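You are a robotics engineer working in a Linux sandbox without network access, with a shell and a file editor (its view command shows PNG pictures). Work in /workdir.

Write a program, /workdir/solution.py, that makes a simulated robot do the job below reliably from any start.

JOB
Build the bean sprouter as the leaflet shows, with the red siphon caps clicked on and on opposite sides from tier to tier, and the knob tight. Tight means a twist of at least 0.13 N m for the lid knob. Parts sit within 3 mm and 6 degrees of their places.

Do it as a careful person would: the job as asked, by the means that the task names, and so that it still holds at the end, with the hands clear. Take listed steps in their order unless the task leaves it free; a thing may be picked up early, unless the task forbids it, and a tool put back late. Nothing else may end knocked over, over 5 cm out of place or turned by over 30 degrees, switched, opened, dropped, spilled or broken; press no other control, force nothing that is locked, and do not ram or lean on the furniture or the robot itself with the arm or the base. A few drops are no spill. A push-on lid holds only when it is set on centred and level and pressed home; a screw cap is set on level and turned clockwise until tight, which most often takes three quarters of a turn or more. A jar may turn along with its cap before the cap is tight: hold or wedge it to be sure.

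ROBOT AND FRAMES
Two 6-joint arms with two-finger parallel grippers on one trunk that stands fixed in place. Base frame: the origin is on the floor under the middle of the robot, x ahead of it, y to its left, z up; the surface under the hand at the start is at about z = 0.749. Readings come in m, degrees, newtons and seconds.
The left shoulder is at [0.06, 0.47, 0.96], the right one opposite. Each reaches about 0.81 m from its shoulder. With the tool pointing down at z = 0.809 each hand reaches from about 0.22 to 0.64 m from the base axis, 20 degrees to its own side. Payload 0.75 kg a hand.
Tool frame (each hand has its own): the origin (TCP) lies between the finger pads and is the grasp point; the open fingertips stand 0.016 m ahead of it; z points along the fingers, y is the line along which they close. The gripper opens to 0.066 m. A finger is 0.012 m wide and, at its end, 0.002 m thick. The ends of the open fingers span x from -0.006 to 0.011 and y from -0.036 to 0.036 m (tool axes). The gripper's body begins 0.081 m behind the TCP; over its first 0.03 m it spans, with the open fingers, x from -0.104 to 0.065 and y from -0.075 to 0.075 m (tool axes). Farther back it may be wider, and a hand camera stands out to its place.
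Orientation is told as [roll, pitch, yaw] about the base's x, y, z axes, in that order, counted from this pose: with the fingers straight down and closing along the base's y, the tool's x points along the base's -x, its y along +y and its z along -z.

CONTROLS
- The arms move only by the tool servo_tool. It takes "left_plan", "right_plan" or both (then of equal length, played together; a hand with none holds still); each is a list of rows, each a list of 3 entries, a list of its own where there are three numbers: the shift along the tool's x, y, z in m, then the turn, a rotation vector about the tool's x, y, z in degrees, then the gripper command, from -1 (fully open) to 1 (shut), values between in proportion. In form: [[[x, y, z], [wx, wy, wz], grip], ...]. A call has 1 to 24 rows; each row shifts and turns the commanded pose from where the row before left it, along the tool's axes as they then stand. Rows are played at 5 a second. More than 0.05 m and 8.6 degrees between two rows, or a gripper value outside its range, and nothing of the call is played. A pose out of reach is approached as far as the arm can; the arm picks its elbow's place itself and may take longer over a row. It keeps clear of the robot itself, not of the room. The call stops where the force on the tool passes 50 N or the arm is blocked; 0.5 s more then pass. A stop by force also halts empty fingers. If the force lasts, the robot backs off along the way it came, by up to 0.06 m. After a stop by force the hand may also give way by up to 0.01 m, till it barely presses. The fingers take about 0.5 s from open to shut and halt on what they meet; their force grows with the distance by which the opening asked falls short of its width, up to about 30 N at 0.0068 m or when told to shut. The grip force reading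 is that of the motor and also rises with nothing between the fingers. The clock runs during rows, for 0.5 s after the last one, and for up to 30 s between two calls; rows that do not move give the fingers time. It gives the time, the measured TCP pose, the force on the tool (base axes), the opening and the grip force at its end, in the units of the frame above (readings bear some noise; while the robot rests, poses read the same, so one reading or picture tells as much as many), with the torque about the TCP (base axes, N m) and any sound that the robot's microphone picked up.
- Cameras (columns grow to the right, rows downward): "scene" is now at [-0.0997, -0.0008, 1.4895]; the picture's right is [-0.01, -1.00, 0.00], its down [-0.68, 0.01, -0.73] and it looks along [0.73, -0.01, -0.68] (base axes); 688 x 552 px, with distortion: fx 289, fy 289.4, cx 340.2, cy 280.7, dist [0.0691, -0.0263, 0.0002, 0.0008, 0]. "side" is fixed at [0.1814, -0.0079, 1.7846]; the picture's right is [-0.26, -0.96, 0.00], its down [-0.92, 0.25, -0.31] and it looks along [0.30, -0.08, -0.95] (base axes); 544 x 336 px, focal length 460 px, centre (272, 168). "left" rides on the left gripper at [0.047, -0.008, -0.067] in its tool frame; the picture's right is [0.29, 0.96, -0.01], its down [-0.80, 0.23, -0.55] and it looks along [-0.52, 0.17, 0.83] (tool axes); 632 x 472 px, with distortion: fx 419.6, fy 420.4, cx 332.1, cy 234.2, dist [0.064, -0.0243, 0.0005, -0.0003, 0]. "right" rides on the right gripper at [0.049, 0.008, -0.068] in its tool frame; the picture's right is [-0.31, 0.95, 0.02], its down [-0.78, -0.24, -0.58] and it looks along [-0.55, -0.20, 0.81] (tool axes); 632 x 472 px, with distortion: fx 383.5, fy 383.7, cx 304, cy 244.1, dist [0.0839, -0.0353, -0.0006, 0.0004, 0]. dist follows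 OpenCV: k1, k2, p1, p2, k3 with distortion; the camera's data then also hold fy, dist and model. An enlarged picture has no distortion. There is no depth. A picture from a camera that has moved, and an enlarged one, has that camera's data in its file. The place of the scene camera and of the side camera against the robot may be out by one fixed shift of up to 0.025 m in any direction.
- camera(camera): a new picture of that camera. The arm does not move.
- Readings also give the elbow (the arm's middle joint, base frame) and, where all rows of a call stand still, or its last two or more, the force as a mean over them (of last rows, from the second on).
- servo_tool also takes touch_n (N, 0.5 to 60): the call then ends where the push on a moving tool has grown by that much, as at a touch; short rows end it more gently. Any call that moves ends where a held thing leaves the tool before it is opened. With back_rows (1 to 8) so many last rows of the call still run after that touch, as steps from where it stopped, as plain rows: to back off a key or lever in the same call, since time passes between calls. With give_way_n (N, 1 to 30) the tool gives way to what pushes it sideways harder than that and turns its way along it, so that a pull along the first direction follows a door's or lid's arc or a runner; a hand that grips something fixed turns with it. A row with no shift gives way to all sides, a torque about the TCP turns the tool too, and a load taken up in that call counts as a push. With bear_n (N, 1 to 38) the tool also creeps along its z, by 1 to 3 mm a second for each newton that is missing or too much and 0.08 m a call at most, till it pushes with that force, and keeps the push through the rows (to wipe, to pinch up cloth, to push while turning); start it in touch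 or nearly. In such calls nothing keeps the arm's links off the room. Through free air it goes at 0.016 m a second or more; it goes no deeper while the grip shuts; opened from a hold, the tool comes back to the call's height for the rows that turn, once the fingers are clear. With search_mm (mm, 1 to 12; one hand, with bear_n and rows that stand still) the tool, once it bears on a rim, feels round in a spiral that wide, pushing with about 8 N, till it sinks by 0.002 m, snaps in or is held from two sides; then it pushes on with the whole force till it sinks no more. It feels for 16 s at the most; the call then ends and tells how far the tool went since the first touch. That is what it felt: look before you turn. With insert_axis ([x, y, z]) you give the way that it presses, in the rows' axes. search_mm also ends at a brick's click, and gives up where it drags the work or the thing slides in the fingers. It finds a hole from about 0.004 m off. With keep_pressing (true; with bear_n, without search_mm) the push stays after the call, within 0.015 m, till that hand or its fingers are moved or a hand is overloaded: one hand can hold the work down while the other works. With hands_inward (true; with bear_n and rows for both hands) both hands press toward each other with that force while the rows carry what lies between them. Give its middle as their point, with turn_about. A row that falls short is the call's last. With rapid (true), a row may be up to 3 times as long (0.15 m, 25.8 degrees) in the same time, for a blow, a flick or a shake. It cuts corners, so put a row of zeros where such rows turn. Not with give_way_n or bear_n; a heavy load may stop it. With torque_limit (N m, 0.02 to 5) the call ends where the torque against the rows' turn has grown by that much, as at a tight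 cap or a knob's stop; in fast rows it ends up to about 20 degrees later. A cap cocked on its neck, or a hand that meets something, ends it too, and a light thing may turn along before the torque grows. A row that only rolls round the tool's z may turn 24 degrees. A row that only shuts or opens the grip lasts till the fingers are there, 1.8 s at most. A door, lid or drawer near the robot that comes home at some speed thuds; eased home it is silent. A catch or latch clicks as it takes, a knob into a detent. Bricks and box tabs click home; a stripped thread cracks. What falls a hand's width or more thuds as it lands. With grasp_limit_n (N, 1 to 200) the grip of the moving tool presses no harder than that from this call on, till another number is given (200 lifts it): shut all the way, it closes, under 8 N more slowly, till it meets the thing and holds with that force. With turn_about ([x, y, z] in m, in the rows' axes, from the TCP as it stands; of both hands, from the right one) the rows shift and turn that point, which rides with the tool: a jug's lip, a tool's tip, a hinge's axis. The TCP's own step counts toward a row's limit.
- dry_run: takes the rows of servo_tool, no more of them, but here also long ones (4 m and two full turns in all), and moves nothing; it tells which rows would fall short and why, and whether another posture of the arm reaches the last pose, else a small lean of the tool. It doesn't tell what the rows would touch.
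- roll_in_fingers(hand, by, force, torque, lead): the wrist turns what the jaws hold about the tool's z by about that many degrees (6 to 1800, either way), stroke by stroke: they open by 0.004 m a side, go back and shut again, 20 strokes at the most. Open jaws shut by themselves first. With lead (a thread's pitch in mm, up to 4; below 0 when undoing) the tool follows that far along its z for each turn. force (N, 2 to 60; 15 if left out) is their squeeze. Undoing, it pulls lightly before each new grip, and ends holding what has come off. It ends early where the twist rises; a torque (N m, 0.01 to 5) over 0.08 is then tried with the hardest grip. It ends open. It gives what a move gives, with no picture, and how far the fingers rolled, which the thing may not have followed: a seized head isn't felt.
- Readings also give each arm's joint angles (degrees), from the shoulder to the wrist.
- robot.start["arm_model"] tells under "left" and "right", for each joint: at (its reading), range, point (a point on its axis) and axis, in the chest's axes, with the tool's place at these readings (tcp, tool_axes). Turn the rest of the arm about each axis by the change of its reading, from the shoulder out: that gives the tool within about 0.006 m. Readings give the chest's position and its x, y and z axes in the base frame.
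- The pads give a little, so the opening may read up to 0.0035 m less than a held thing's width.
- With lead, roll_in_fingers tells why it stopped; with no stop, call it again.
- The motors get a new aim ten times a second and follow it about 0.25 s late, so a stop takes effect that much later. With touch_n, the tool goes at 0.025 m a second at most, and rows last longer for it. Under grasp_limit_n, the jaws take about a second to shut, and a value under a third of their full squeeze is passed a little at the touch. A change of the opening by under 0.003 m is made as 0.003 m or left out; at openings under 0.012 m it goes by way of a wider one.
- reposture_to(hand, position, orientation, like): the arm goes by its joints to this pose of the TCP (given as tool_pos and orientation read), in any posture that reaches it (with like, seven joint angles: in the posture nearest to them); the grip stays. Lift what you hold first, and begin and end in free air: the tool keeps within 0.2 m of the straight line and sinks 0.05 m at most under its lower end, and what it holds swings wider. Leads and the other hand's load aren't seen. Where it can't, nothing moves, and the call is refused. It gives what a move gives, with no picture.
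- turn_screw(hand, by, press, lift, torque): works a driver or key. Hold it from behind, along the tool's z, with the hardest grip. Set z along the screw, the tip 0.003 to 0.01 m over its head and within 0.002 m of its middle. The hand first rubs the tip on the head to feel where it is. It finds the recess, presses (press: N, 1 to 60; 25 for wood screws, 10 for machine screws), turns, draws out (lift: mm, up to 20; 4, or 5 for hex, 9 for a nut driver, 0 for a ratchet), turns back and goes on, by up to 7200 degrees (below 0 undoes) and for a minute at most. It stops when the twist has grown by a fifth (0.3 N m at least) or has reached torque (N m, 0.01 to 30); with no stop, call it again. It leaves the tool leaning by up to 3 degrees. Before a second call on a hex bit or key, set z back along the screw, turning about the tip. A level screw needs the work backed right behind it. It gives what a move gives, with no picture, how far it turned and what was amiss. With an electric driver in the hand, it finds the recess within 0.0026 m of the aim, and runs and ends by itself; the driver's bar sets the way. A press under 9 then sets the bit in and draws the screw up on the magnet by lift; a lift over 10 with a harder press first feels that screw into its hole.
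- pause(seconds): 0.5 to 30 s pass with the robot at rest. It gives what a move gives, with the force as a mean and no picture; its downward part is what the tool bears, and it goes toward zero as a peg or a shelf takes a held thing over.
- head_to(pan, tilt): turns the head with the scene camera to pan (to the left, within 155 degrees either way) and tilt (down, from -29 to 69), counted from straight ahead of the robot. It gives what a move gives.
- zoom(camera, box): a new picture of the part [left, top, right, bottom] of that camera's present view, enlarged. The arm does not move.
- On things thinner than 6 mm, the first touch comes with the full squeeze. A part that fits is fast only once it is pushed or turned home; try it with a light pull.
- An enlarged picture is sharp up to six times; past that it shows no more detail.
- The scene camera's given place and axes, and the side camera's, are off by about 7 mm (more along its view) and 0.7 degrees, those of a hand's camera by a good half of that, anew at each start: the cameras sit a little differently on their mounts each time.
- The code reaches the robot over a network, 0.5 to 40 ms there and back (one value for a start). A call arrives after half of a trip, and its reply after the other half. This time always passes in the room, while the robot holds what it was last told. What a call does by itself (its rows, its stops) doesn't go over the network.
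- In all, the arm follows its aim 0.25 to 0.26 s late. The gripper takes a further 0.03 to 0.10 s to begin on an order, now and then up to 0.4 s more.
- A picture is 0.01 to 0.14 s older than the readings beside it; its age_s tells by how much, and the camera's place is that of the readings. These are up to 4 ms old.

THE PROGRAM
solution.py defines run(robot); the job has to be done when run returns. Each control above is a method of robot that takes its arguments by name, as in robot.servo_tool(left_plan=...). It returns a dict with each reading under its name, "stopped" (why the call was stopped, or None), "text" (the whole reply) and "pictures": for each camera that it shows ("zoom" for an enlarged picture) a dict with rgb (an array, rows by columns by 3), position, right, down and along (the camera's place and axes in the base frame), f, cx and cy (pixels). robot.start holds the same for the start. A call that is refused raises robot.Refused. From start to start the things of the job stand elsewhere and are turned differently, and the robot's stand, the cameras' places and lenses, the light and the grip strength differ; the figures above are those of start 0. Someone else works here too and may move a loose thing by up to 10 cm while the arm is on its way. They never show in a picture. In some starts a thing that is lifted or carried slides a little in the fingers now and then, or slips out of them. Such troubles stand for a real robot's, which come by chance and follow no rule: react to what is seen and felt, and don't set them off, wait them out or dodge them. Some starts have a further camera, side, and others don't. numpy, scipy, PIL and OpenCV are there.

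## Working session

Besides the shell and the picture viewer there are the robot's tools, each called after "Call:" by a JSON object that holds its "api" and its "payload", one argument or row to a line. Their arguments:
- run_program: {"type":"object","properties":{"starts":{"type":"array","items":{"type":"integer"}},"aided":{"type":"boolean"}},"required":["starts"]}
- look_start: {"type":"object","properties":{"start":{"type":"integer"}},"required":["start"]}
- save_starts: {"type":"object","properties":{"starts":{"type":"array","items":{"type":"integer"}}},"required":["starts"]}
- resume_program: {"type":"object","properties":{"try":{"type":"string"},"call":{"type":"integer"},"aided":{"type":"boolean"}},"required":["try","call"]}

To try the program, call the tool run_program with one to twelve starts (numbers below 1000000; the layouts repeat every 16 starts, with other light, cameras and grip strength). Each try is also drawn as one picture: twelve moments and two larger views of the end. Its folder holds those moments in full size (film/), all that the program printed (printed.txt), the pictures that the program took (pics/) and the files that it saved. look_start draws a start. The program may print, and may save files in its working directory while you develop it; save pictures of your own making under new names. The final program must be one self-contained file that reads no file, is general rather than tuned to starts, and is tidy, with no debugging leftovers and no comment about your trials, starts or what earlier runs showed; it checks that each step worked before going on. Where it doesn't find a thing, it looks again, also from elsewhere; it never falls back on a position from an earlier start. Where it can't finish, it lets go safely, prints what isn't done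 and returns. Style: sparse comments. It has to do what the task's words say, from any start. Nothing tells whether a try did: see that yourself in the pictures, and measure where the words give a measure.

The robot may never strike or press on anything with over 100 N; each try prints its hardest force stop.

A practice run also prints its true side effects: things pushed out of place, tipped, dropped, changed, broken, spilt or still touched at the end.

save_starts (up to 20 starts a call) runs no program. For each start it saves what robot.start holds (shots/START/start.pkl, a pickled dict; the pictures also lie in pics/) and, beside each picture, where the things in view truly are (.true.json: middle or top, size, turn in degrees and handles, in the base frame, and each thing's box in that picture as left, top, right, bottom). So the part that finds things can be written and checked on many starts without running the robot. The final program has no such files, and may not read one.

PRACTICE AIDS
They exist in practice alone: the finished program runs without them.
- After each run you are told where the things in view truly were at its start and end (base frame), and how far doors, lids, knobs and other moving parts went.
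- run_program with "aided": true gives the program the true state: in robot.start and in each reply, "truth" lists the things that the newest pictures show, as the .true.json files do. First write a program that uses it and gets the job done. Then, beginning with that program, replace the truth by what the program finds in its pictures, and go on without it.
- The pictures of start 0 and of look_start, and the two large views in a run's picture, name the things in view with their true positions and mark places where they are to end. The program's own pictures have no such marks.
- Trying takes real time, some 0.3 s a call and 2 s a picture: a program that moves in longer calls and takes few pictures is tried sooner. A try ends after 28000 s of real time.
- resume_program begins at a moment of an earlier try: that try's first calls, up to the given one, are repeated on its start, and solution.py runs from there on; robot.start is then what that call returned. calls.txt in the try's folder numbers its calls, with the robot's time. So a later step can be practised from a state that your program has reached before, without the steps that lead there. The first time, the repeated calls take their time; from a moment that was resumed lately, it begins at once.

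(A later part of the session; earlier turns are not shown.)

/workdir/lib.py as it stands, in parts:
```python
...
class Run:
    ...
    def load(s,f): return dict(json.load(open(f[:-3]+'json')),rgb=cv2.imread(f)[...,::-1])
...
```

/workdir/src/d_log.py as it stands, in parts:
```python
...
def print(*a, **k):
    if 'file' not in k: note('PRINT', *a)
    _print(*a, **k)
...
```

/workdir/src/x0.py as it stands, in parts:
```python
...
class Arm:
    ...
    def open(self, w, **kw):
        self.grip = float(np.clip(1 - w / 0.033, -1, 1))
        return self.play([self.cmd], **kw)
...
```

View /workdir/pics/m.png

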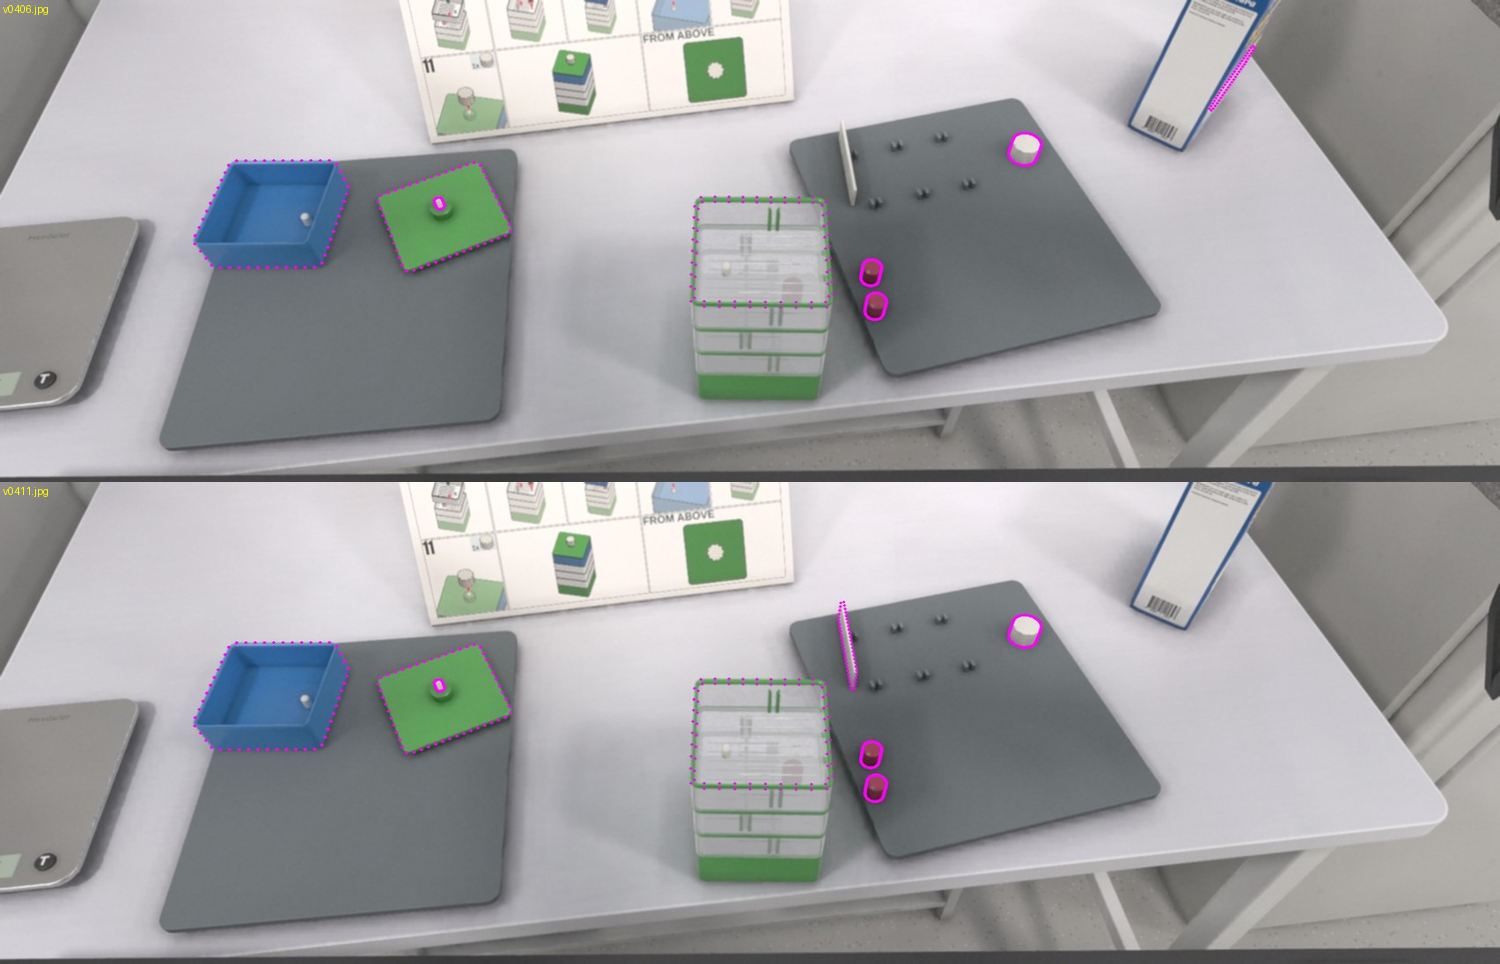

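```bash
cd /workdir && python3 - <<'E'
import json,glob,numpy as np
np.set_printoptions(precision=0,suppress=True,linewidth=200)
out=[]
for st in list(range(16))+list(range(100,120)):
    T=list({(t['name'],tuple(t['centre'])):t for f in glob.glob(f'shots/{st}/pics/*.true.json') for t in json.load(open(f))['things'] if 'centre' in t}.values())
    c=lambda n:1e3*np.array([t['centre'] for t in T if n in t['name']])
    caps=c('siphon').mean(0); o=[t for t in T if 'oats' in t['name']]
    far=np.linalg.norm(np.r_[c('divider'),c('lid knob')]-caps,axis=1).max()
    out.append((far,)+((*(1e3*np.array(o[0]['centre'][:2])),1e3*o[0]['foot_top_z'][1],np.linalg.norm(c('oats')[0,:2]-caps[:2])) if o else (np.nan,)*4))
    if st==0: print(o, {t['name'] for t in T})
out=np.array(out); print(np.nanmin(out,0),np.nanmax(out,0)); print(out[:16,1:3].T)
E
```

```text
[] {'seed divider', 'lid knob', 'sprouter lid', 'seed tray board', 'water tank', 'fittings board', 'sprouter basin', 'seed tray', 'siphon cap'}
[178.  nan  nan  nan  nan] [247.  nan  nan  nan  nan]
[[nan nan nan nan nan nan nan nan nan nan nan nan nan nan nan nan]
 [nan nan nan nan nan nan nan nan nan nan nan nan nan nan nan nan]]<stdin>:11: RuntimeWarning: All-NaN slice encountered
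```

```bash
cd /workdir && ls && wc -l src/*.py
```

```text
c1.pkl
c1.py
c2.py
c3.py
ed.py
ev.sh
f1.py
f2.py
g1.pkl
g1.py
g2.py
g3.pkl
g3.py
g4.py
g5.py
k1.py
k12.pkl
k2.py
k3.py
k4.py
k6.pkl
lg.sh
lib.py
look.py
mk.sh
mont.py
p1.py
p2.py
pics
runs
shots
solution.py
src
start0
t1.py
t2.py
t3.py
vw.py
w1.py
w2.py
w3.py
w4.py
w5.py
  102 src/d_log.py
   29 src/e1.py
   25 src/e2.py
   21 src/e3.py
    9 src/e4.py
   14 src/e5.py
   18 src/e6.py
   38 src/e7.py
  114 src/s1_maths.py
  232 src/s2_vision.py
   86 src/s3_parts.py
  197 src/s4_arm.py
  206 src/s5_world.py
  123 src/s6_plan.py
  359 src/s7_job.py
  130 src/v0.py
   81 src/x0.py
 1784 total
```

```bash
cd /workdir && cat src/s1_*.py src/s2_*.py
```

```text
"""Builds the bean sprouter. Lengths are in mm, angles in radians, poses are 4x4 matrices."""
import itertools

import cv2
import numpy as np
from numpy.linalg import inv, norm
from scipy.spatial.transform import Rotation

DEG = np.pi / 180
QUARTER = np.pi / 2
UP = np.array([0.0, 0.0, 1.0])
DOWN = np.diag([-1.0, 1.0, -1.0, 1.0])


# ---------------------------------------------------------------- poses (all take batches)

def vector(*parts):
    return np.stack(np.broadcast_arrays(*parts), -1).astype(float)


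def unit(v):
    return v / np.maximum(norm(v, axis=-1, keepdims=True), 1e-12)


def frame(p, R):
    T = np.zeros(np.broadcast_shapes(np.shape(p)[:-1], np.shape(R)[:-2]) + (4, 4))
    T[..., :3, :3], T[..., :3, 3], T[..., 3, 3] = R, p, 1
    return T


def shift(x=0, y=0, z=0):
    return frame(vector(x, y, z), np.eye(3))


def turn(x=0, y=0, z=0):
    return frame(np.zeros(3), Rotation.from_rotvec(vector(x, y, z)).as_matrix())


def nudge(T, d):
    """T shifted by d[:3] and turned about its own origin by d[3:], both in the outer axes."""
    return frame(T[..., :3, 3] + d[..., :3], Rotation.from_rotvec(d[..., 3:]).as_matrix() @ T[..., :3, :3])


def gap(A, B):
    """The nudge that takes B to A."""
    R = A[..., :3, :3] @ np.swapaxes(B[..., :3, :3], -1, -2)
    return np.concatenate([A[..., :3, 3] - B[..., :3, 3], Rotation.from_matrix(R).as_rotvec()], -1)


def moved(T, points):
    return points @ np.swapaxes(T[..., :3, :3], -1, -2) + T[..., None, :3, 3]


def scaled(T, factor):
    return frame(T[..., :3, 3] * np.asarray(factor)[..., None], T[..., :3, :3])


def spread(across, along, tilt, yaw):
    return np.array([across, across, along, tilt * DEG, tilt * DEG, yaw * DEG])


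SIZE, TABLE, TRAY_BOARD, FITTINGS_BOARD = range(4)


class Belief:
    """Iterated Kalman filter over every unknown: calibration, size, heights and poses."""

    def __init__(self):
        self.x, self.P = np.array([1.0, 749, 770, 770]), np.diag([0.045, 1, 1, 1]) ** 2
        self.P[TABLE:, TABLE:] += 8 ** 2
        self.commit()

    def commit(self):
        self.prior, self.pending = (self.x.copy(), self.P.copy()), []

    def add(self, sigma):
        block = slice(len(self.x), len(self.x) + len(sigma))
        self.x, self.P = np.pad(self.x, (0, len(sigma))), np.pad(self.P, (0, len(sigma)))
        self.loosen(block, sigma)
        return block

    def loosen(self, block, sigma):
        self.P[block, block] += np.diag(np.square(sigma))
        self.commit()

    def reset(self, block, sigma):
        self.x[block] = self.P[block] = self.P[:, block] = 0
        self.loosen(block, sigma)

    def probes(self):
        return self.x + 1e-5 * np.eye(len(self.x) + 1, len(self.x), -1)

    def predict(self, pose_of, block=slice(0), sigma=0):
        """A pose and its covariance, as if the block were looser by sigma."""
        T = pose_of(self.probes())
        J = gap(T[1:], T[0]) * 1e5
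        return T[0], J.T @ self.P @ J + J[block].T * np.square(sigma) @ J[block]

    def update(self, residual):
        """All uncommitted measurements are weighed anew, so a wrong one can be outvoted."""
        self.pending.append(residual)
        x0, P0 = self.prior
        stiffness = inv(P0)
        for tolerance in (400, 60, 20):
            H, g = stiffness.copy(), stiffness @ (self.x - x0)
            for measure in self.pending:
                r = measure(self.probes())
                J = (r[1:] - r[0]) * 1e5
                fresh = measure is residual and tolerance == 400
                weight = 1 if fresh else 1 / (1 + r[0] @ r[0] / tolerance)
                H += weight * J @ J.T
                g += weight * J @ r[0]
            self.P = inv(H)
            self.x = self.x - self.P @ g


# ---------------------------------------------------------------- outlines in pictures

def contour(half, radius, per_side, per_corner):
    """Points and outward normals round a square with rounded corners."""
    core = half - radius
    along = (np.arange(per_side) + 0.5) / max(per_side, 1) * 2 - 1
    centres = core * np.r_[1 + 1j * along, np.full(per_corner, 1 + 1j)]
    outward = np.r_[np.ones(per_side), 1j ** ((np.arange(per_corner) + 0.5) / per_corner)]
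    centres, outward = [np.outer(1j ** np.arange(4), z).ravel() for z in (centres, outward)]
    return [vector(z.real, z.imag, 0) for z in (centres + radius * outward, outward)]


def prism(half, radius, *section):
    points, normals = contour(half, radius, 0, 8)
    return np.concatenate([points - inset * normals + z * UP for inset, z in section])


def cuboid(x, y, z):
    return np.array(list(itertools.product(x, y, z)), float)


class Ring:
    """A thin rim. Its outline is a set of points with the outward direction at each."""

    def __init__(self, tint, half, radius, *section):
        points, normals = contour(half, radius, 16, 2)
        self.tint, self.tangent = tint, np.cross(UP, normals)
        self.points = np.stack([points - inset * normals + z * UP for inset, z in section], 1)

    def outline(self, eye):
        side = unit(np.cross(self.points.mean(1) - eye, self.tangent))
        offset = np.einsum('nkc,nc->nk', self.points, side)
        i = np.arange(len(offset))
        return np.r_[self.points[i, offset.argmax(1)], self.points[i, offset.argmin(1)]], np.r_[side, -side]


class Solid:
    """A convex body."""

    def __init__(self, tint, points, count=100):
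        self.tint, self.points, self.count = tint, points, count

    def outline(self, eye):
        middle = self.points.mean(0)
        axes = np.linalg.svd([middle - eye])[2]
        rays = (self.points - eye) @ axes.T
        flat = rays[:, 1:] / np.maximum(np.abs(rays[:, :1]), 1)
        a = cv2.convexHull(np.float32(1000 * flat), returnPoints=False)[:, 0]
        b = np.roll(a, -1)
        run = np.r_[0, np.cumsum(norm(flat[b] - flat[a], axis=1))]
        at = (np.arange(self.count) + 0.5) / self.count * run[-1]
        i = np.searchsorted(run, at) - 1
        edge = (self.points[b] - self.points[a])[i]
        points = self.points[a[i]] + edge * ((at - run[i]) / np.diff(run)[i])[:, None]
        side = unit(np.cross(points - eye, edge))
        return points, side * np.sign(np.sum(side * (points - middle), 1, keepdims=True))


TINTS = {
    'cream': lambda r, g, b: 30 + 0.22 * b + 4 * cv2.GaussianBlur(np.minimum(r, g) - b - np.abs(r - g) / 2, (0, 0), 1),
    'green': lambda r, g, b: g - np.maximum(r, b),
    'blue': lambda r, g, b: b - (r + g) / 2,
    'red': lambda r, g, b: r - (g + b) / 2,
    'white': lambda r, g, b: np.minimum(np.minimum(r, g), b),
    'black': lambda r, g, b: 110 - np.maximum(np.maximum(r, g), b),
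}
DIRECTIONS = 12


def grey_gain(picture):
    pixels = picture['rgb'][::4, ::4].reshape(-1, 3) + 1.0
    pixels = pixels[(pixels.min(1) > 50) & (pixels.min(1) > 0.6 * pixels.max(1))]
    return np.float32(1 / np.median(pixels / pixels.mean(1, keepdims=True), axis=0))


def direction_bin(x, y):
    return np.round(np.arctan2(y, x) * DIRECTIONS / (2 * np.pi)).astype(int) % DIRECTIONS


class View:
    """An undistorted, colour-balanced picture; `clear` marks the pixels that nothing hides."""

    def __init__(self, picture, gain):
        rgb = np.ascontiguousarray(picture['rgb'])
        self.size = rgb.shape[1::-1]
        self.f = np.array([picture['f'], picture.get('fy', picture['f'])])
        self.c = np.array([picture['cx'], picture['cy']]) - 0.5
        self.K = np.array([[self.f[0], 0, self.c[0]], [0, self.f[1], self.c[1]], [0, 0, 1]])
        axes = Rotation.from_matrix(np.c_[picture['right'], picture['down'], picture['along']])
        self.stated = frame(1000 * np.array(picture['position']), axes.as_matrix())
        valid = np.ones(rgb.shape[:2], np.uint8)
        if picture.get('dist') is not None:
            maps = cv2.initUndistortRectifyMap(self.K, np.float64(picture['dist']), None, self.K, self.size, cv2.CV_32FC1)
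            rgb = cv2.remap(rgb, *maps, cv2.INTER_LINEAR, borderMode=cv2.BORDER_REPLICATE)
            valid = cv2.remap(valid, *maps, cv2.INTER_NEAREST)
        self.clear = self.valid = cv2.erode(valid, np.ones((7, 7)), borderType=cv2.BORDER_CONSTANT, borderValue=0)
        self.rgb = cv2.GaussianBlur(np.float32(rgb), (0, 0), 0.8) * gain
        self.tints = {name: np.maximum(of(*cv2.split(self.rgb)), 0) for name, of in TINTS.items()}
        self.distance_maps = {}

    def pixel(self, points):
        return points[..., :2] / np.maximum(points[..., 2:], 1) * self.f + self.c

    def index(self, pixels):
        return tuple(np.clip(pixels[..., i] + 0.5, 0, self.size[i] - 1).astype(np.intp) for i in (1, 0))

    def paint(self, mask, points, value, margin=0):
        if points[:, 2].max() > 10:
            hull = cv2.convexHull(np.int32(np.clip(self.pixel(points) + 0.5, -20000, 20000)))
            cv2.fillConvexPoly(mask, hull, value)
            cv2.polylines(mask, [hull], True, value, 1 + 2 * margin)
        return mask

    def hide(self, bodies):
        self.clear = self.valid.copy()
        for points in bodies:
            self.paint(self.clear, points, 0, 3)

    def sample(self, tint, pixels):
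        return cv2.remap(self.tints[tint], np.float32(pixels), None, cv2.INTER_LINEAR, borderMode=cv2.BORDER_REPLICATE)

    def distances(self, tint):
        """Per direction, the distance to the nearest edge where the tint falls off that way."""
        if tint not in self.distance_maps:
            level = cv2.GaussianBlur(self.tints[tint], (0, 0), 0.7)
            scale = -125 / (cv2.dilate(level, np.ones((7, 7))) + 25)
            dx, dy = [np.int16(cv2.Sobel(level, -1, *order) * scale) for order in ((1, 0), (0, 1))]
            edge = cv2.Canny(dx, dy, 30, 55, L2gradient=True) > 0
            bins = np.full(edge.shape, -DIRECTIONS, np.int8)
            bins[edge] = direction_bin(dx[edge], dy[edge])
            maps = []
            for k in range(DIRECTIONS):
                empty = (bins != k) & (bins != (k + 1) % DIRECTIONS) & (bins != (k - 1) % DIRECTIONS)
                maps.append(np.uint8(np.minimum(cv2.distanceTransform(np.uint8(empty), cv2.DIST_L2, 3) + 0.5, 255)))
            self.distance_maps[tint] = np.array(maps)
        return self.distance_maps[tint]

    def trace(self, shape, M):
        points, side = shape.outline(inv(M)[:3, 3])
        return points, unit((side @ M[:3, :3].T)[:, :2])

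    def likeness(self, shapes, M, poses, tolerance):
        """How well the outlines, as they appear at pose M, meet edges at each of the poses."""
        cameras = np.ascontiguousarray(np.moveaxis(self.K @ poses[:, :3], 1, 0), np.float32)
        worth = np.float32(1 / (1 + (np.arange(256) / tolerance) ** 2))
        scores = []
        for shape in shapes:
            points, normals = [a[::2] for a in self.trace(shape, M)]
            u, v, depth = cameras @ np.float32(np.c_[points, np.ones(len(points))].T)
            columns, rows = [np.int32(np.clip(a / np.maximum(depth, 1) + 0.5, 0, n - 1)) for a, n in zip((u, v), self.size)]
            at = rows * self.size[0] + columns
            away = self.distances(shape.tint).take(at + direction_bin(*normals.T) * self.clear.size)
            scores.append(np.where(self.clear.take(at), worth.take(away), np.float32(0.35)))
        return np.concatenate(scores, 1).mean(1)

    def edges(self, shapes, M, reach):
        """For the visible outline points: offset to the edge, whether one was found, derivative by pose."""
        found = []
        for shape in shapes:
            points, normals = self.trace(shape, M)
            points = moved(M, points)
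            pixels = self.pixel(points)
            steps = np.arange(-reach - 2, reach + 3)
            line = np.clip(pixels, -99, 9999)[:, None] + steps[:, None] * normals[:, None]
            beside = (normals[:, ::-1] * [-1, 1])[:, None]
            profile = np.mean([self.sample(shape.tint, line + k * beside) for k in (-1.5, 0, 1.5)], 0)
            fall = (profile[:, :-2] - profile[:, 2:]) / (2 * (profile.max(1, keepdims=True) + 25))
            peak = (fall[:, 1:-1] >= fall[:, :-2]) & (fall[:, 1:-1] > np.maximum(fall[:, 2:], 0.025))
            k = np.argmax(peak * fall[:, 1:-1] * np.exp(-(steps[2:-2] / reach) ** 2), 1)
            a, b, c = [fall[np.arange(len(k)), k + j] for j in range(3)]
            offset = steps[2:-2][k] + np.clip(0.5 * (a - c) / np.minimum(a - 2 * b + c, -1e-6), -1, 1)
            push = np.c_[normals * self.f, -np.sum(normals * (pixels - self.c), 1)] / np.maximum(points[:, 2:], 1)
            J = np.c_[push, np.cross(points - M[:3, 3], push)]
            found.append(np.c_[offset, peak.any(1), J, self.clear[self.index(pixels)] * (points[:, 2] > 15)])
        found = np.concatenate(found)
        shown = found[found[:, -1] > 0]
        return shown[:, 0], shown[:, 1] > 0, shown[:, 2:8], len(shown) / len(found)


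class Match:
    """Outlines fitted to a view, from a pose M in camera axes that has covariance S."""

    def __init__(self, view, shapes, M, S, seed=0):
        self.pose, self.quality, self.surprise = M, 0.0, 0.0
        root = np.linalg.cholesky(S + np.diag(spread(0.01, 0.01, 0.01, 0.01) ** 2))
        _, _, J, self.shown = view.edges(shapes, M, 2)
        if len(J) < 8:
            return
        blur = np.sqrt(np.mean(np.sum((J @ root) ** 2, 1)))
        pool, width, random = np.zeros((1, 6)), 1.4, np.random.default_rng(seed)
        while width * blur > 0.8:
            trials = np.r_[pool, pool[random.integers(len(pool), size=1500)] + width * random.normal(size=(1500, 6))]
            score = view.likeness(shapes, nudge(M, root @ pool[0]), nudge(M, trials @ root.T), 1 + 0.2 * width * blur)
            pool = trials[np.argsort(0.003 * np.sum(trials ** 2, 1) - score)[:25]]
            width *= 0.6
        z = pool[0]
        for reach in (5, 4, 3, 3, 2, 2):
            offset, found, J, _ = view.edges(shapes, nudge(M, root @ z), reach)
            weight = found / (1 + (offset / (0.4 * reach)) ** 2) ** 2
            A = J @ root
            z = z + np.linalg.solve(A.T * weight @ A + np.eye(6), A.T * weight @ offset - z)
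        self.pose, self.surprise = nudge(M, root @ z), norm(z)
        offset, found, J, self.shown = view.edges(shapes, self.pose, 2)
        good = found & (np.abs(offset) < 1.2)
        self.offset, self.J = offset[good], J[good]
        self.quality = good.mean() if good.sum() >= 8 else 0.0

    def residual(self, pose_of, slack):
        """The match as a measurement; `slack` spans pose errors that the filter does not model."""
        swell = np.hypot(0.4, 0.1 * norm(self.J[:, :3], axis=1, keepdims=True))
        common = np.c_[swell, self.J @ slack]
        whiten = inv(np.linalg.cholesky(np.eye(len(common)) + common @ common.T))
        Q, R = np.linalg.qr(whiten @ self.J)
        rest = Q.T @ whiten @ self.offset
        return lambda x: gap(pose_of(x), self.pose) @ R.T - rest


def mosaic(tiles):
    """One picture from enlarged pictures that lie side by side."""
    f = tiles[0]['f']
    spans = np.array([[np.array([0, 0]) - (t['cx'], t['cy']), np.array(t['rgb'].shape[1::-1]) - (t['cx'], t['cy'])]
                      for t in tiles]) * np.array([f / t['f'] for t in tiles])[:, None, None]
    corner = np.array([spans[:, 0, 0].min(), spans[:, 0, 1].max()])
    width, height = np.int32([spans[:, 1, 0].max(), spans[:, 1, 1].min()] - corner)
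    rgb = np.zeros((height, width, 3), np.uint8)
    for tile, span in zip(tiles, spans):
        k = f / tile['f']
        warp = np.c_[k * np.eye(2), span[0] - corner + (k - 1) / 2]
        cv2.warpAffine(np.ascontiguousarray(tile['rgb']), warp, (width, height), rgb, borderMode=cv2.BORDER_TRANSPARENT)
    return dict(tiles[0], rgb=rgb, cx=-corner[0], cy=-corner[1])
```

```bash
cd /workdir && cat src/s3_*.py src/s4_*.py
```

```text
# ---------------------------------------------------------------- the parts, at nominal size

class Kind:
    """A sort of part. Its origin is the middle of its top (of the plate, for the lid)."""

    def __init__(self, name, count, period, body, *shapes):
        self.name, self.count, self.period, self.body, self.shapes = name, count, period * DEG, body, shapes
        self.half, self.height = body.max(0)[:2], -body[:, 2].min()
        self.big = self.half.min() > 50
        self.level = TABLE if name == 'basin' else TRAY_BOARD if self.big else FITTINGS_BOARD


def plain(name, count, period, tint, body):
    return Kind(name, count, period, body, Solid(tint, body))


def vessel(depth):
    return prism(55, 8, (0, 0), (0, -depth), (3.8, -depth - 6))


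TIER = 36
SLOT = -11
SPOUT = np.array([28.0, 0.0, -23.0])
STUD = prism(4, 4, (0, 11), (0, 20), (1, 21))
BASIN = plain('basin', 1, 90, 'green', vessel(42))
TANK = Kind('water tank', 1, 90, vessel(TIER), Solid('blue', prism(55, 8, (0, 0), (0, -35.6))))
TRAY = Kind('seed tray', 3, 90, vessel(TIER), Ring('green', 55, 8, (0, 0), (3, 0), (0, -3), (3, -3)))
LID = Kind('lid', 1, 90, vessel(4), Solid('green', prism(54.8, 7.6, (0, 0), (0, -2.8))), Solid('cream', STUD, 30))
CAP = plain('siphon cap', 4, 1, 'red', prism(9, 9, (1.6, 0), (0, -1.6), (0.2, -20)))
KNOB = plain('lid knob', 1, 1, 'cream', prism(14.8, 14.8, (0.8, 0), (0, -0.8), (0, -20)))
DIVIDER = plain('divider', 3, 180, 'cream', cuboid((-1.5, 1.5), (-51.2, 51.2), (-26, 0)))
KINDS = (TRAY, TANK, BASIN, LID, CAP, KNOB, DIVIDER)


class Trouble(Exception):
    pass


class Spot:
    """A place on a level surface, whose height is entry `level` of the filter."""

    def __init__(self, level, x, y):
        self.level, self.x, self.y = level, x, y

    def pose(self, x):
        return shift(self.x, self.y, x[..., self.level])


class Thing:
    """A part, at `rest` on its `base`: a spot, another part or a hand."""

    def __init__(self, belief, kind):
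        self.belief, self.kind = belief, kind
        self.block = belief.add(np.ones(6))
        self.base = self.rest = self.pivot = None
        self.votes, self.misses = np.zeros(4), 0

    def put(self, base, rest, sigma, pivot=None):
        self.base, self.rest, self.pivot = base, rest, rest if pivot is None else pivot
        self.belief.reset(self.block, sigma)

    def loosen(self, sigma):
        self.belief.loosen(self.block, sigma)

    def local(self, x=None):
        x = self.belief.x if x is None else x
        return scaled(nudge(self.pivot, x[..., self.block]) @ inv(self.pivot) @ self.rest, x[..., SIZE])

    def pose(self, x=None):
        x = self.belief.x if x is None else x
        return self.base.pose(x) @ self.local(x)

    def root(self):
        return self.base.root() if isinstance(self.base, Thing) else self

    def rests_on(self, other):
        return self is other or isinstance(self.base, Thing) and self.base.rests_on(other)

    def key(self):
        """The turn that brings x to the spout's side."""
        return turn(z=QUARTER * self.votes.argmax())

    def hull(self):
        return moved(self.pose(), self.kind.body * self.belief.x[SIZE])


# ---------------------------------------------------------------- the arms

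UPPER_ARM, FOREARM, HAND = (59.6, 0, 300), 300, 199.7
JOINT_RANGE = DEG * np.array([[-175, -104, 2, -175, -105, -175], [175, 70, 178, 175, 126, 175]])
FINGER = np.r_[cuboid((-1.1, 8.75), (-0.1, 1.85), [15]), cuboid((-17, 17.7), (4.3, 21.8), [-30])]
FINGER_ROOT = np.r_[FINGER[4:], cuboid((-22, 30), (3, 26), (-45, -81))]
PALM = [cuboid((-35, 35), (-75, 75), (-81, -115)), cuboid((-104, 65), (-25, 25), (-81, -140)),
        cuboid((38, 66), (-28, 28), (-62, -85)), cuboid((-32, 32), (-32, 32), (-115, -230))]


def both_fingers(points, width):
    return [(points + [0, width / 2, 0]) * [1, side, 1] for side in (1, -1)]


def links(q):
    """Elbow, wrist and tool poses from the shoulder."""
    q = np.moveaxis(q, -1, 0)
    elbow = turn(z=q[0]) @ turn(y=q[1]) @ shift(*UPPER_ARM)
    wrist = elbow @ turn(y=q[2]) @ shift(z=FOREARM) @ turn(z=q[3])
    return elbow, wrist, wrist @ turn(y=q[4]) @ turn(z=q[5]) @ shift(z=HAND)


def angles(T):
    """Joint angles for a tool pose from the shoulder, and how far the wrist has to reach."""
    x, y, z = np.moveaxis(T[..., :3, 3] - HAND * T[..., :3, 2], -1, 0)
    reach, upper = np.sqrt(x * x + y * y + z * z), norm(UPPER_ARM)
    d, pan, lean = np.clip(reach, 100, 600), np.arctan2(y, x), np.arctan2(np.hypot(x, y), z)
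    lift = lean - np.arccos((upper ** 2 + d * d - FOREARM ** 2) / (2 * upper * d)) - np.arcsin(UPPER_ARM[0] / upper)
    slope = lean + np.arccos((FOREARM ** 2 + d * d - upper ** 2) / (2 * FOREARM * d))
    W = np.moveaxis(turn(y=-slope) @ turn(z=-pan) @ T, (-2, -1), (0, 1))
    return vector(pan, lift, slope - lift, np.arctan2(W[1, 2], W[0, 2]), np.arccos(np.clip(W[2, 2], -1, 1)),
                  np.arctan2(W[2, 1], -W[2, 0])), reach


def loads(q):
    """Gravity's lever at each joint, in m."""
    elbow, wrist, tool = links(q)
    outward = vector(np.cos(q[..., 0]), np.sin(q[..., 0]), 0)
    hand = 90 * tool[..., :3, 2]
    e, w, h = [np.sum(p * outward, -1) for p in (elbow[..., :3, 3], wrist[..., :3, 3], hand)]
    roll, pitch = [np.sum(np.cross(UP, hand) * wrist[..., :3, axis], -1) for axis in (2, 1)]
    return vector(0, 0.42 * e + 0.58 * w + 0.3 * h, w - e + 0.5 * h, roll, pitch, 0) / 1000


def pace(cost):
    """Fractional path indices of rows that speed up and slow down gently."""
    run = np.r_[0, np.cumsum(cost + 1e-9)]
    for n in itertools.count(1):
        speed = np.minimum(np.minimum(np.arange(1, n + 1) / 3, np.arange(n, 0, -1) / 4), 1)
        if speed.sum() >= run[-1]:
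            return np.interp(np.cumsum(speed) / speed.sum() * run[-1], run, np.arange(len(run)))


class Arm:
    """One arm. `q` is what the motors read, `aim` what they are told, `pose` where the tool truly is."""

    FRICTION = DEG * np.array([0.1, 1.0, 0.28, 0.08, 0.05, 0.15])
    TAKE_UP = np.array([0.7, 5, 1.5, 0.5, 0.5, 0.7])
    DROOP = DEG * np.array([0, 0.6, 0, 0, 0, 0])
    STIFFNESS = 1000 * np.array([43, 265, 227, 78, 37, 10.4])

    def __init__(self, robot, belief, name):
        self.robot, self.belief, self.name = robot, belief, name
        self.side = 1 if name == 'left' else -1
        self.shoulder = shift(60, 470 * self.side, 960)
        self.offset = belief.add(DEG * np.array([1.5, 1.5, 1.5, 2.5, 2.5, 2.5]))
        self.sag = belief.add(DEG * np.array([0.01, 3, 2, 6, 5, 0.01]))
        self.tip = belief.add(spread(0.7, 0.7, 0.2, 0.2))
        self.mount = belief.add(spread(3.2, 3.5, 0.3, 0.3))
        self.drift = belief.add(spread(0.1, 0.1, 0.01, 0.01))
        self.read(robot.start)
        self.bracket = inv(self.stated) @ View(robot.start['pictures'][name], 1).stated
        self.aim, self.lead, self.relaxed = self.q.copy(), np.zeros(6), np.zeros(6)
        self.opening, self.held, self.heard, self.adrift, self.idle = self.width, None, '', False, 2

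    def read(self, reply):
        def reading(key):
            return np.array(reply[f'{self.name}_{key}'])
        R = Rotation.from_euler('xyz', reading('orientation'), degrees=True).as_matrix()
        self.stated = frame(1000 * reading('tool_pos'), R) @ DOWN
        self.q = angles(inv(self.shoulder) @ self.stated)[0]
        self.push, self.twist, self.width = reading('force')[2], reading('torque')[2], 1000 * reading('gripper_width')
        self.reply = reply

    def pose(self, x=None, q=None):
        x, q = self.belief.x if x is None else x, self.q if q is None else q
        tool = links(q + x[..., self.offset] + x[..., self.sag] * loads(q))[2]
        return self.shoulder @ tool @ self.flex(x)

    def flex(self, x):
        return nudge(shift(z=-HAND), x[..., self.drift]) @ nudge(shift(z=HAND), x[..., self.tip])

    def lens(self, x):
        return nudge(self.bracket, x[..., self.mount])

    def bodies(self):
        return both_fingers(FINGER, self.width) + both_fingers(FINGER_ROOT, self.width) + PALM

    def solve(self, T):
        """Motor angles for a true tool pose, and the room left to the nearest limit of the arm."""
        x = self.belief.x
        true, reach = angles(inv(self.shoulder) @ T @ inv(self.flex(x)))
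        q = true
        for _ in range(3):
            q = true - x[self.offset] - x[self.sag] * loads(q)
        room = np.minimum(q - JOINT_RANGE[0], JOINT_RANGE[1] - q).min(-1) / DEG
        return np.clip(q, *JOINT_RANGE), np.minimum(2 * room, np.minimum(597 - reach, reach - 150))

    def play(self, aims, speed=40):
        """Sends the motors' aim along a path of joint angles, at up to `speed` mm a row."""
        aims = np.vstack([self.aim, aims])
        poses = links(aims)[2]
        steps = gap(poses[1:], poses[:-1])
        at = pace(np.maximum(norm(steps[:, :3], axis=1) / speed, norm(steps[:, 3:], axis=1) / (8 * DEG)))
        aims = np.array([np.interp(at, np.arange(len(aims)), joint) for joint in aims.T]).T
        for part in np.array_split(aims, -(-len(aims) // 24)):
            poses = links(np.vstack([self.aim, part]))[2]
            grip = float(np.clip(1 - self.opening / 33, -1, 1))
            rows = [[(d[:3] / 1000).tolist(), (d[3:] / DEG).tolist(), grip]
                    for d in gap(inv(poses[:-1]) @ poses[1:], np.eye(4))]
            self.read(self.robot.servo_tool(**{f'{self.name}_plan': rows}))
            self.aim = part[-1]
            self.heard += str(self.reply.get('heard') or '')
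            if self.reply['stopped']:
                self.aim, self.lead, self.adrift = self.q.copy(), np.zeros(6), True
                raise Trouble(f"the {self.name} arm was stopped: {self.reply['stopped']}")

    def leads(self, steps):
        """How far the aim has to run ahead of each joint to overcome its friction."""
        leads = []
        for step in steps:
            self.lead = np.clip(self.lead + self.TAKE_UP * step, -self.FRICTION, self.FRICTION)
            leads.append(self.lead)
        return np.array(leads)

    def follow(self, path, speed, afresh=False):
        bias = self.aim - self.q - self.lead
        if afresh:
            bias = np.linspace(bias, -self.DROOP, len(path))
        self.play(path + bias + self.leads(np.diff(np.vstack([self.q, path]), axis=0)), speed)

    def line(self, A, B):
        return self.solve(nudge(A, np.linspace(0, 1, 41)[1:, None] * gap(B, A)))[0]

    def move(self, T, speed=15):
        self.follow(self.line(self.pose(), T), speed)

    def travel(self, T, height):
        """To T by way of the given height."""
        A = self.pose()
        up, down = [shift(z=max(height - end[2, 3], 0)) @ end for end in (A, T)]
        up, down = self.line(A, up), self.line(down, T)
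        self.follow(np.r_[up, np.linspace(up[-1], down[0], 40), down], 42, afresh=True)
        self.belief.reset(self.drift, spread(0.7, 0.7, 0.2, 0.2))
        self.idle = np.clip(self.push, 1, 10)
        if self.adrift:
            self.aim, self.adrift = self.q + self.lead - self.DROOP, False

    def settle(self, T, tolerance, tries=4):
        """Corrects all but the height, until the tool is in line with T."""
        for _ in range(tries):
            error = gap(self.pose(), T)
            if norm(error[:2]) < tolerance and norm(error[3:] * [30, 30, 60]) < tolerance:
                break
            self.follow([self.q + 0.8 * (self.solve(shift(z=error[2]) @ T)[0] - self.q)], 40)

    def give(self, force):
        """The change of aim that makes the tool push straight down with that force."""
        heights = links(self.q + 1e-5 * np.eye(7, 6, -1))[2][:, 2, 3]
        return force * (heights[0] - heights[1:]) * 1e5 / self.STIFFNESS

    def lower(self, T, step, force, steer_to=0.0):
        """Sinks to T, or until it pushes with that force. Returns the height that is left."""
        stalls, before = 0, np.inf
        for _ in range(70):
            height = self.pose()[2, 3] - T[2, 3]
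            stalls = stalls + 1 if before - height < 0.25 * min(step, height) else 0
            if stalls == 0:
                self.relaxed = self.aim - self.q
            if height < 0.5 or self.push - self.idle > force or 3 * stalls > force + 12:
                break
            here, below = self.solve(shift(z=[height, height - np.clip(height, 1, step)]) @ T)[0]
            if stalls > 1:
                self.play([self.aim + self.give(3)])
            else:
                self.follow([self.q + below - here + 0.7 * (here - self.q) * (height > steer_to)], 40)
            before = height
        return height

    def ease(self):
        self.play([self.q + self.relaxed])

    def grip(self, opening):
        self.opening = opening
        self.play([self.aim])
```

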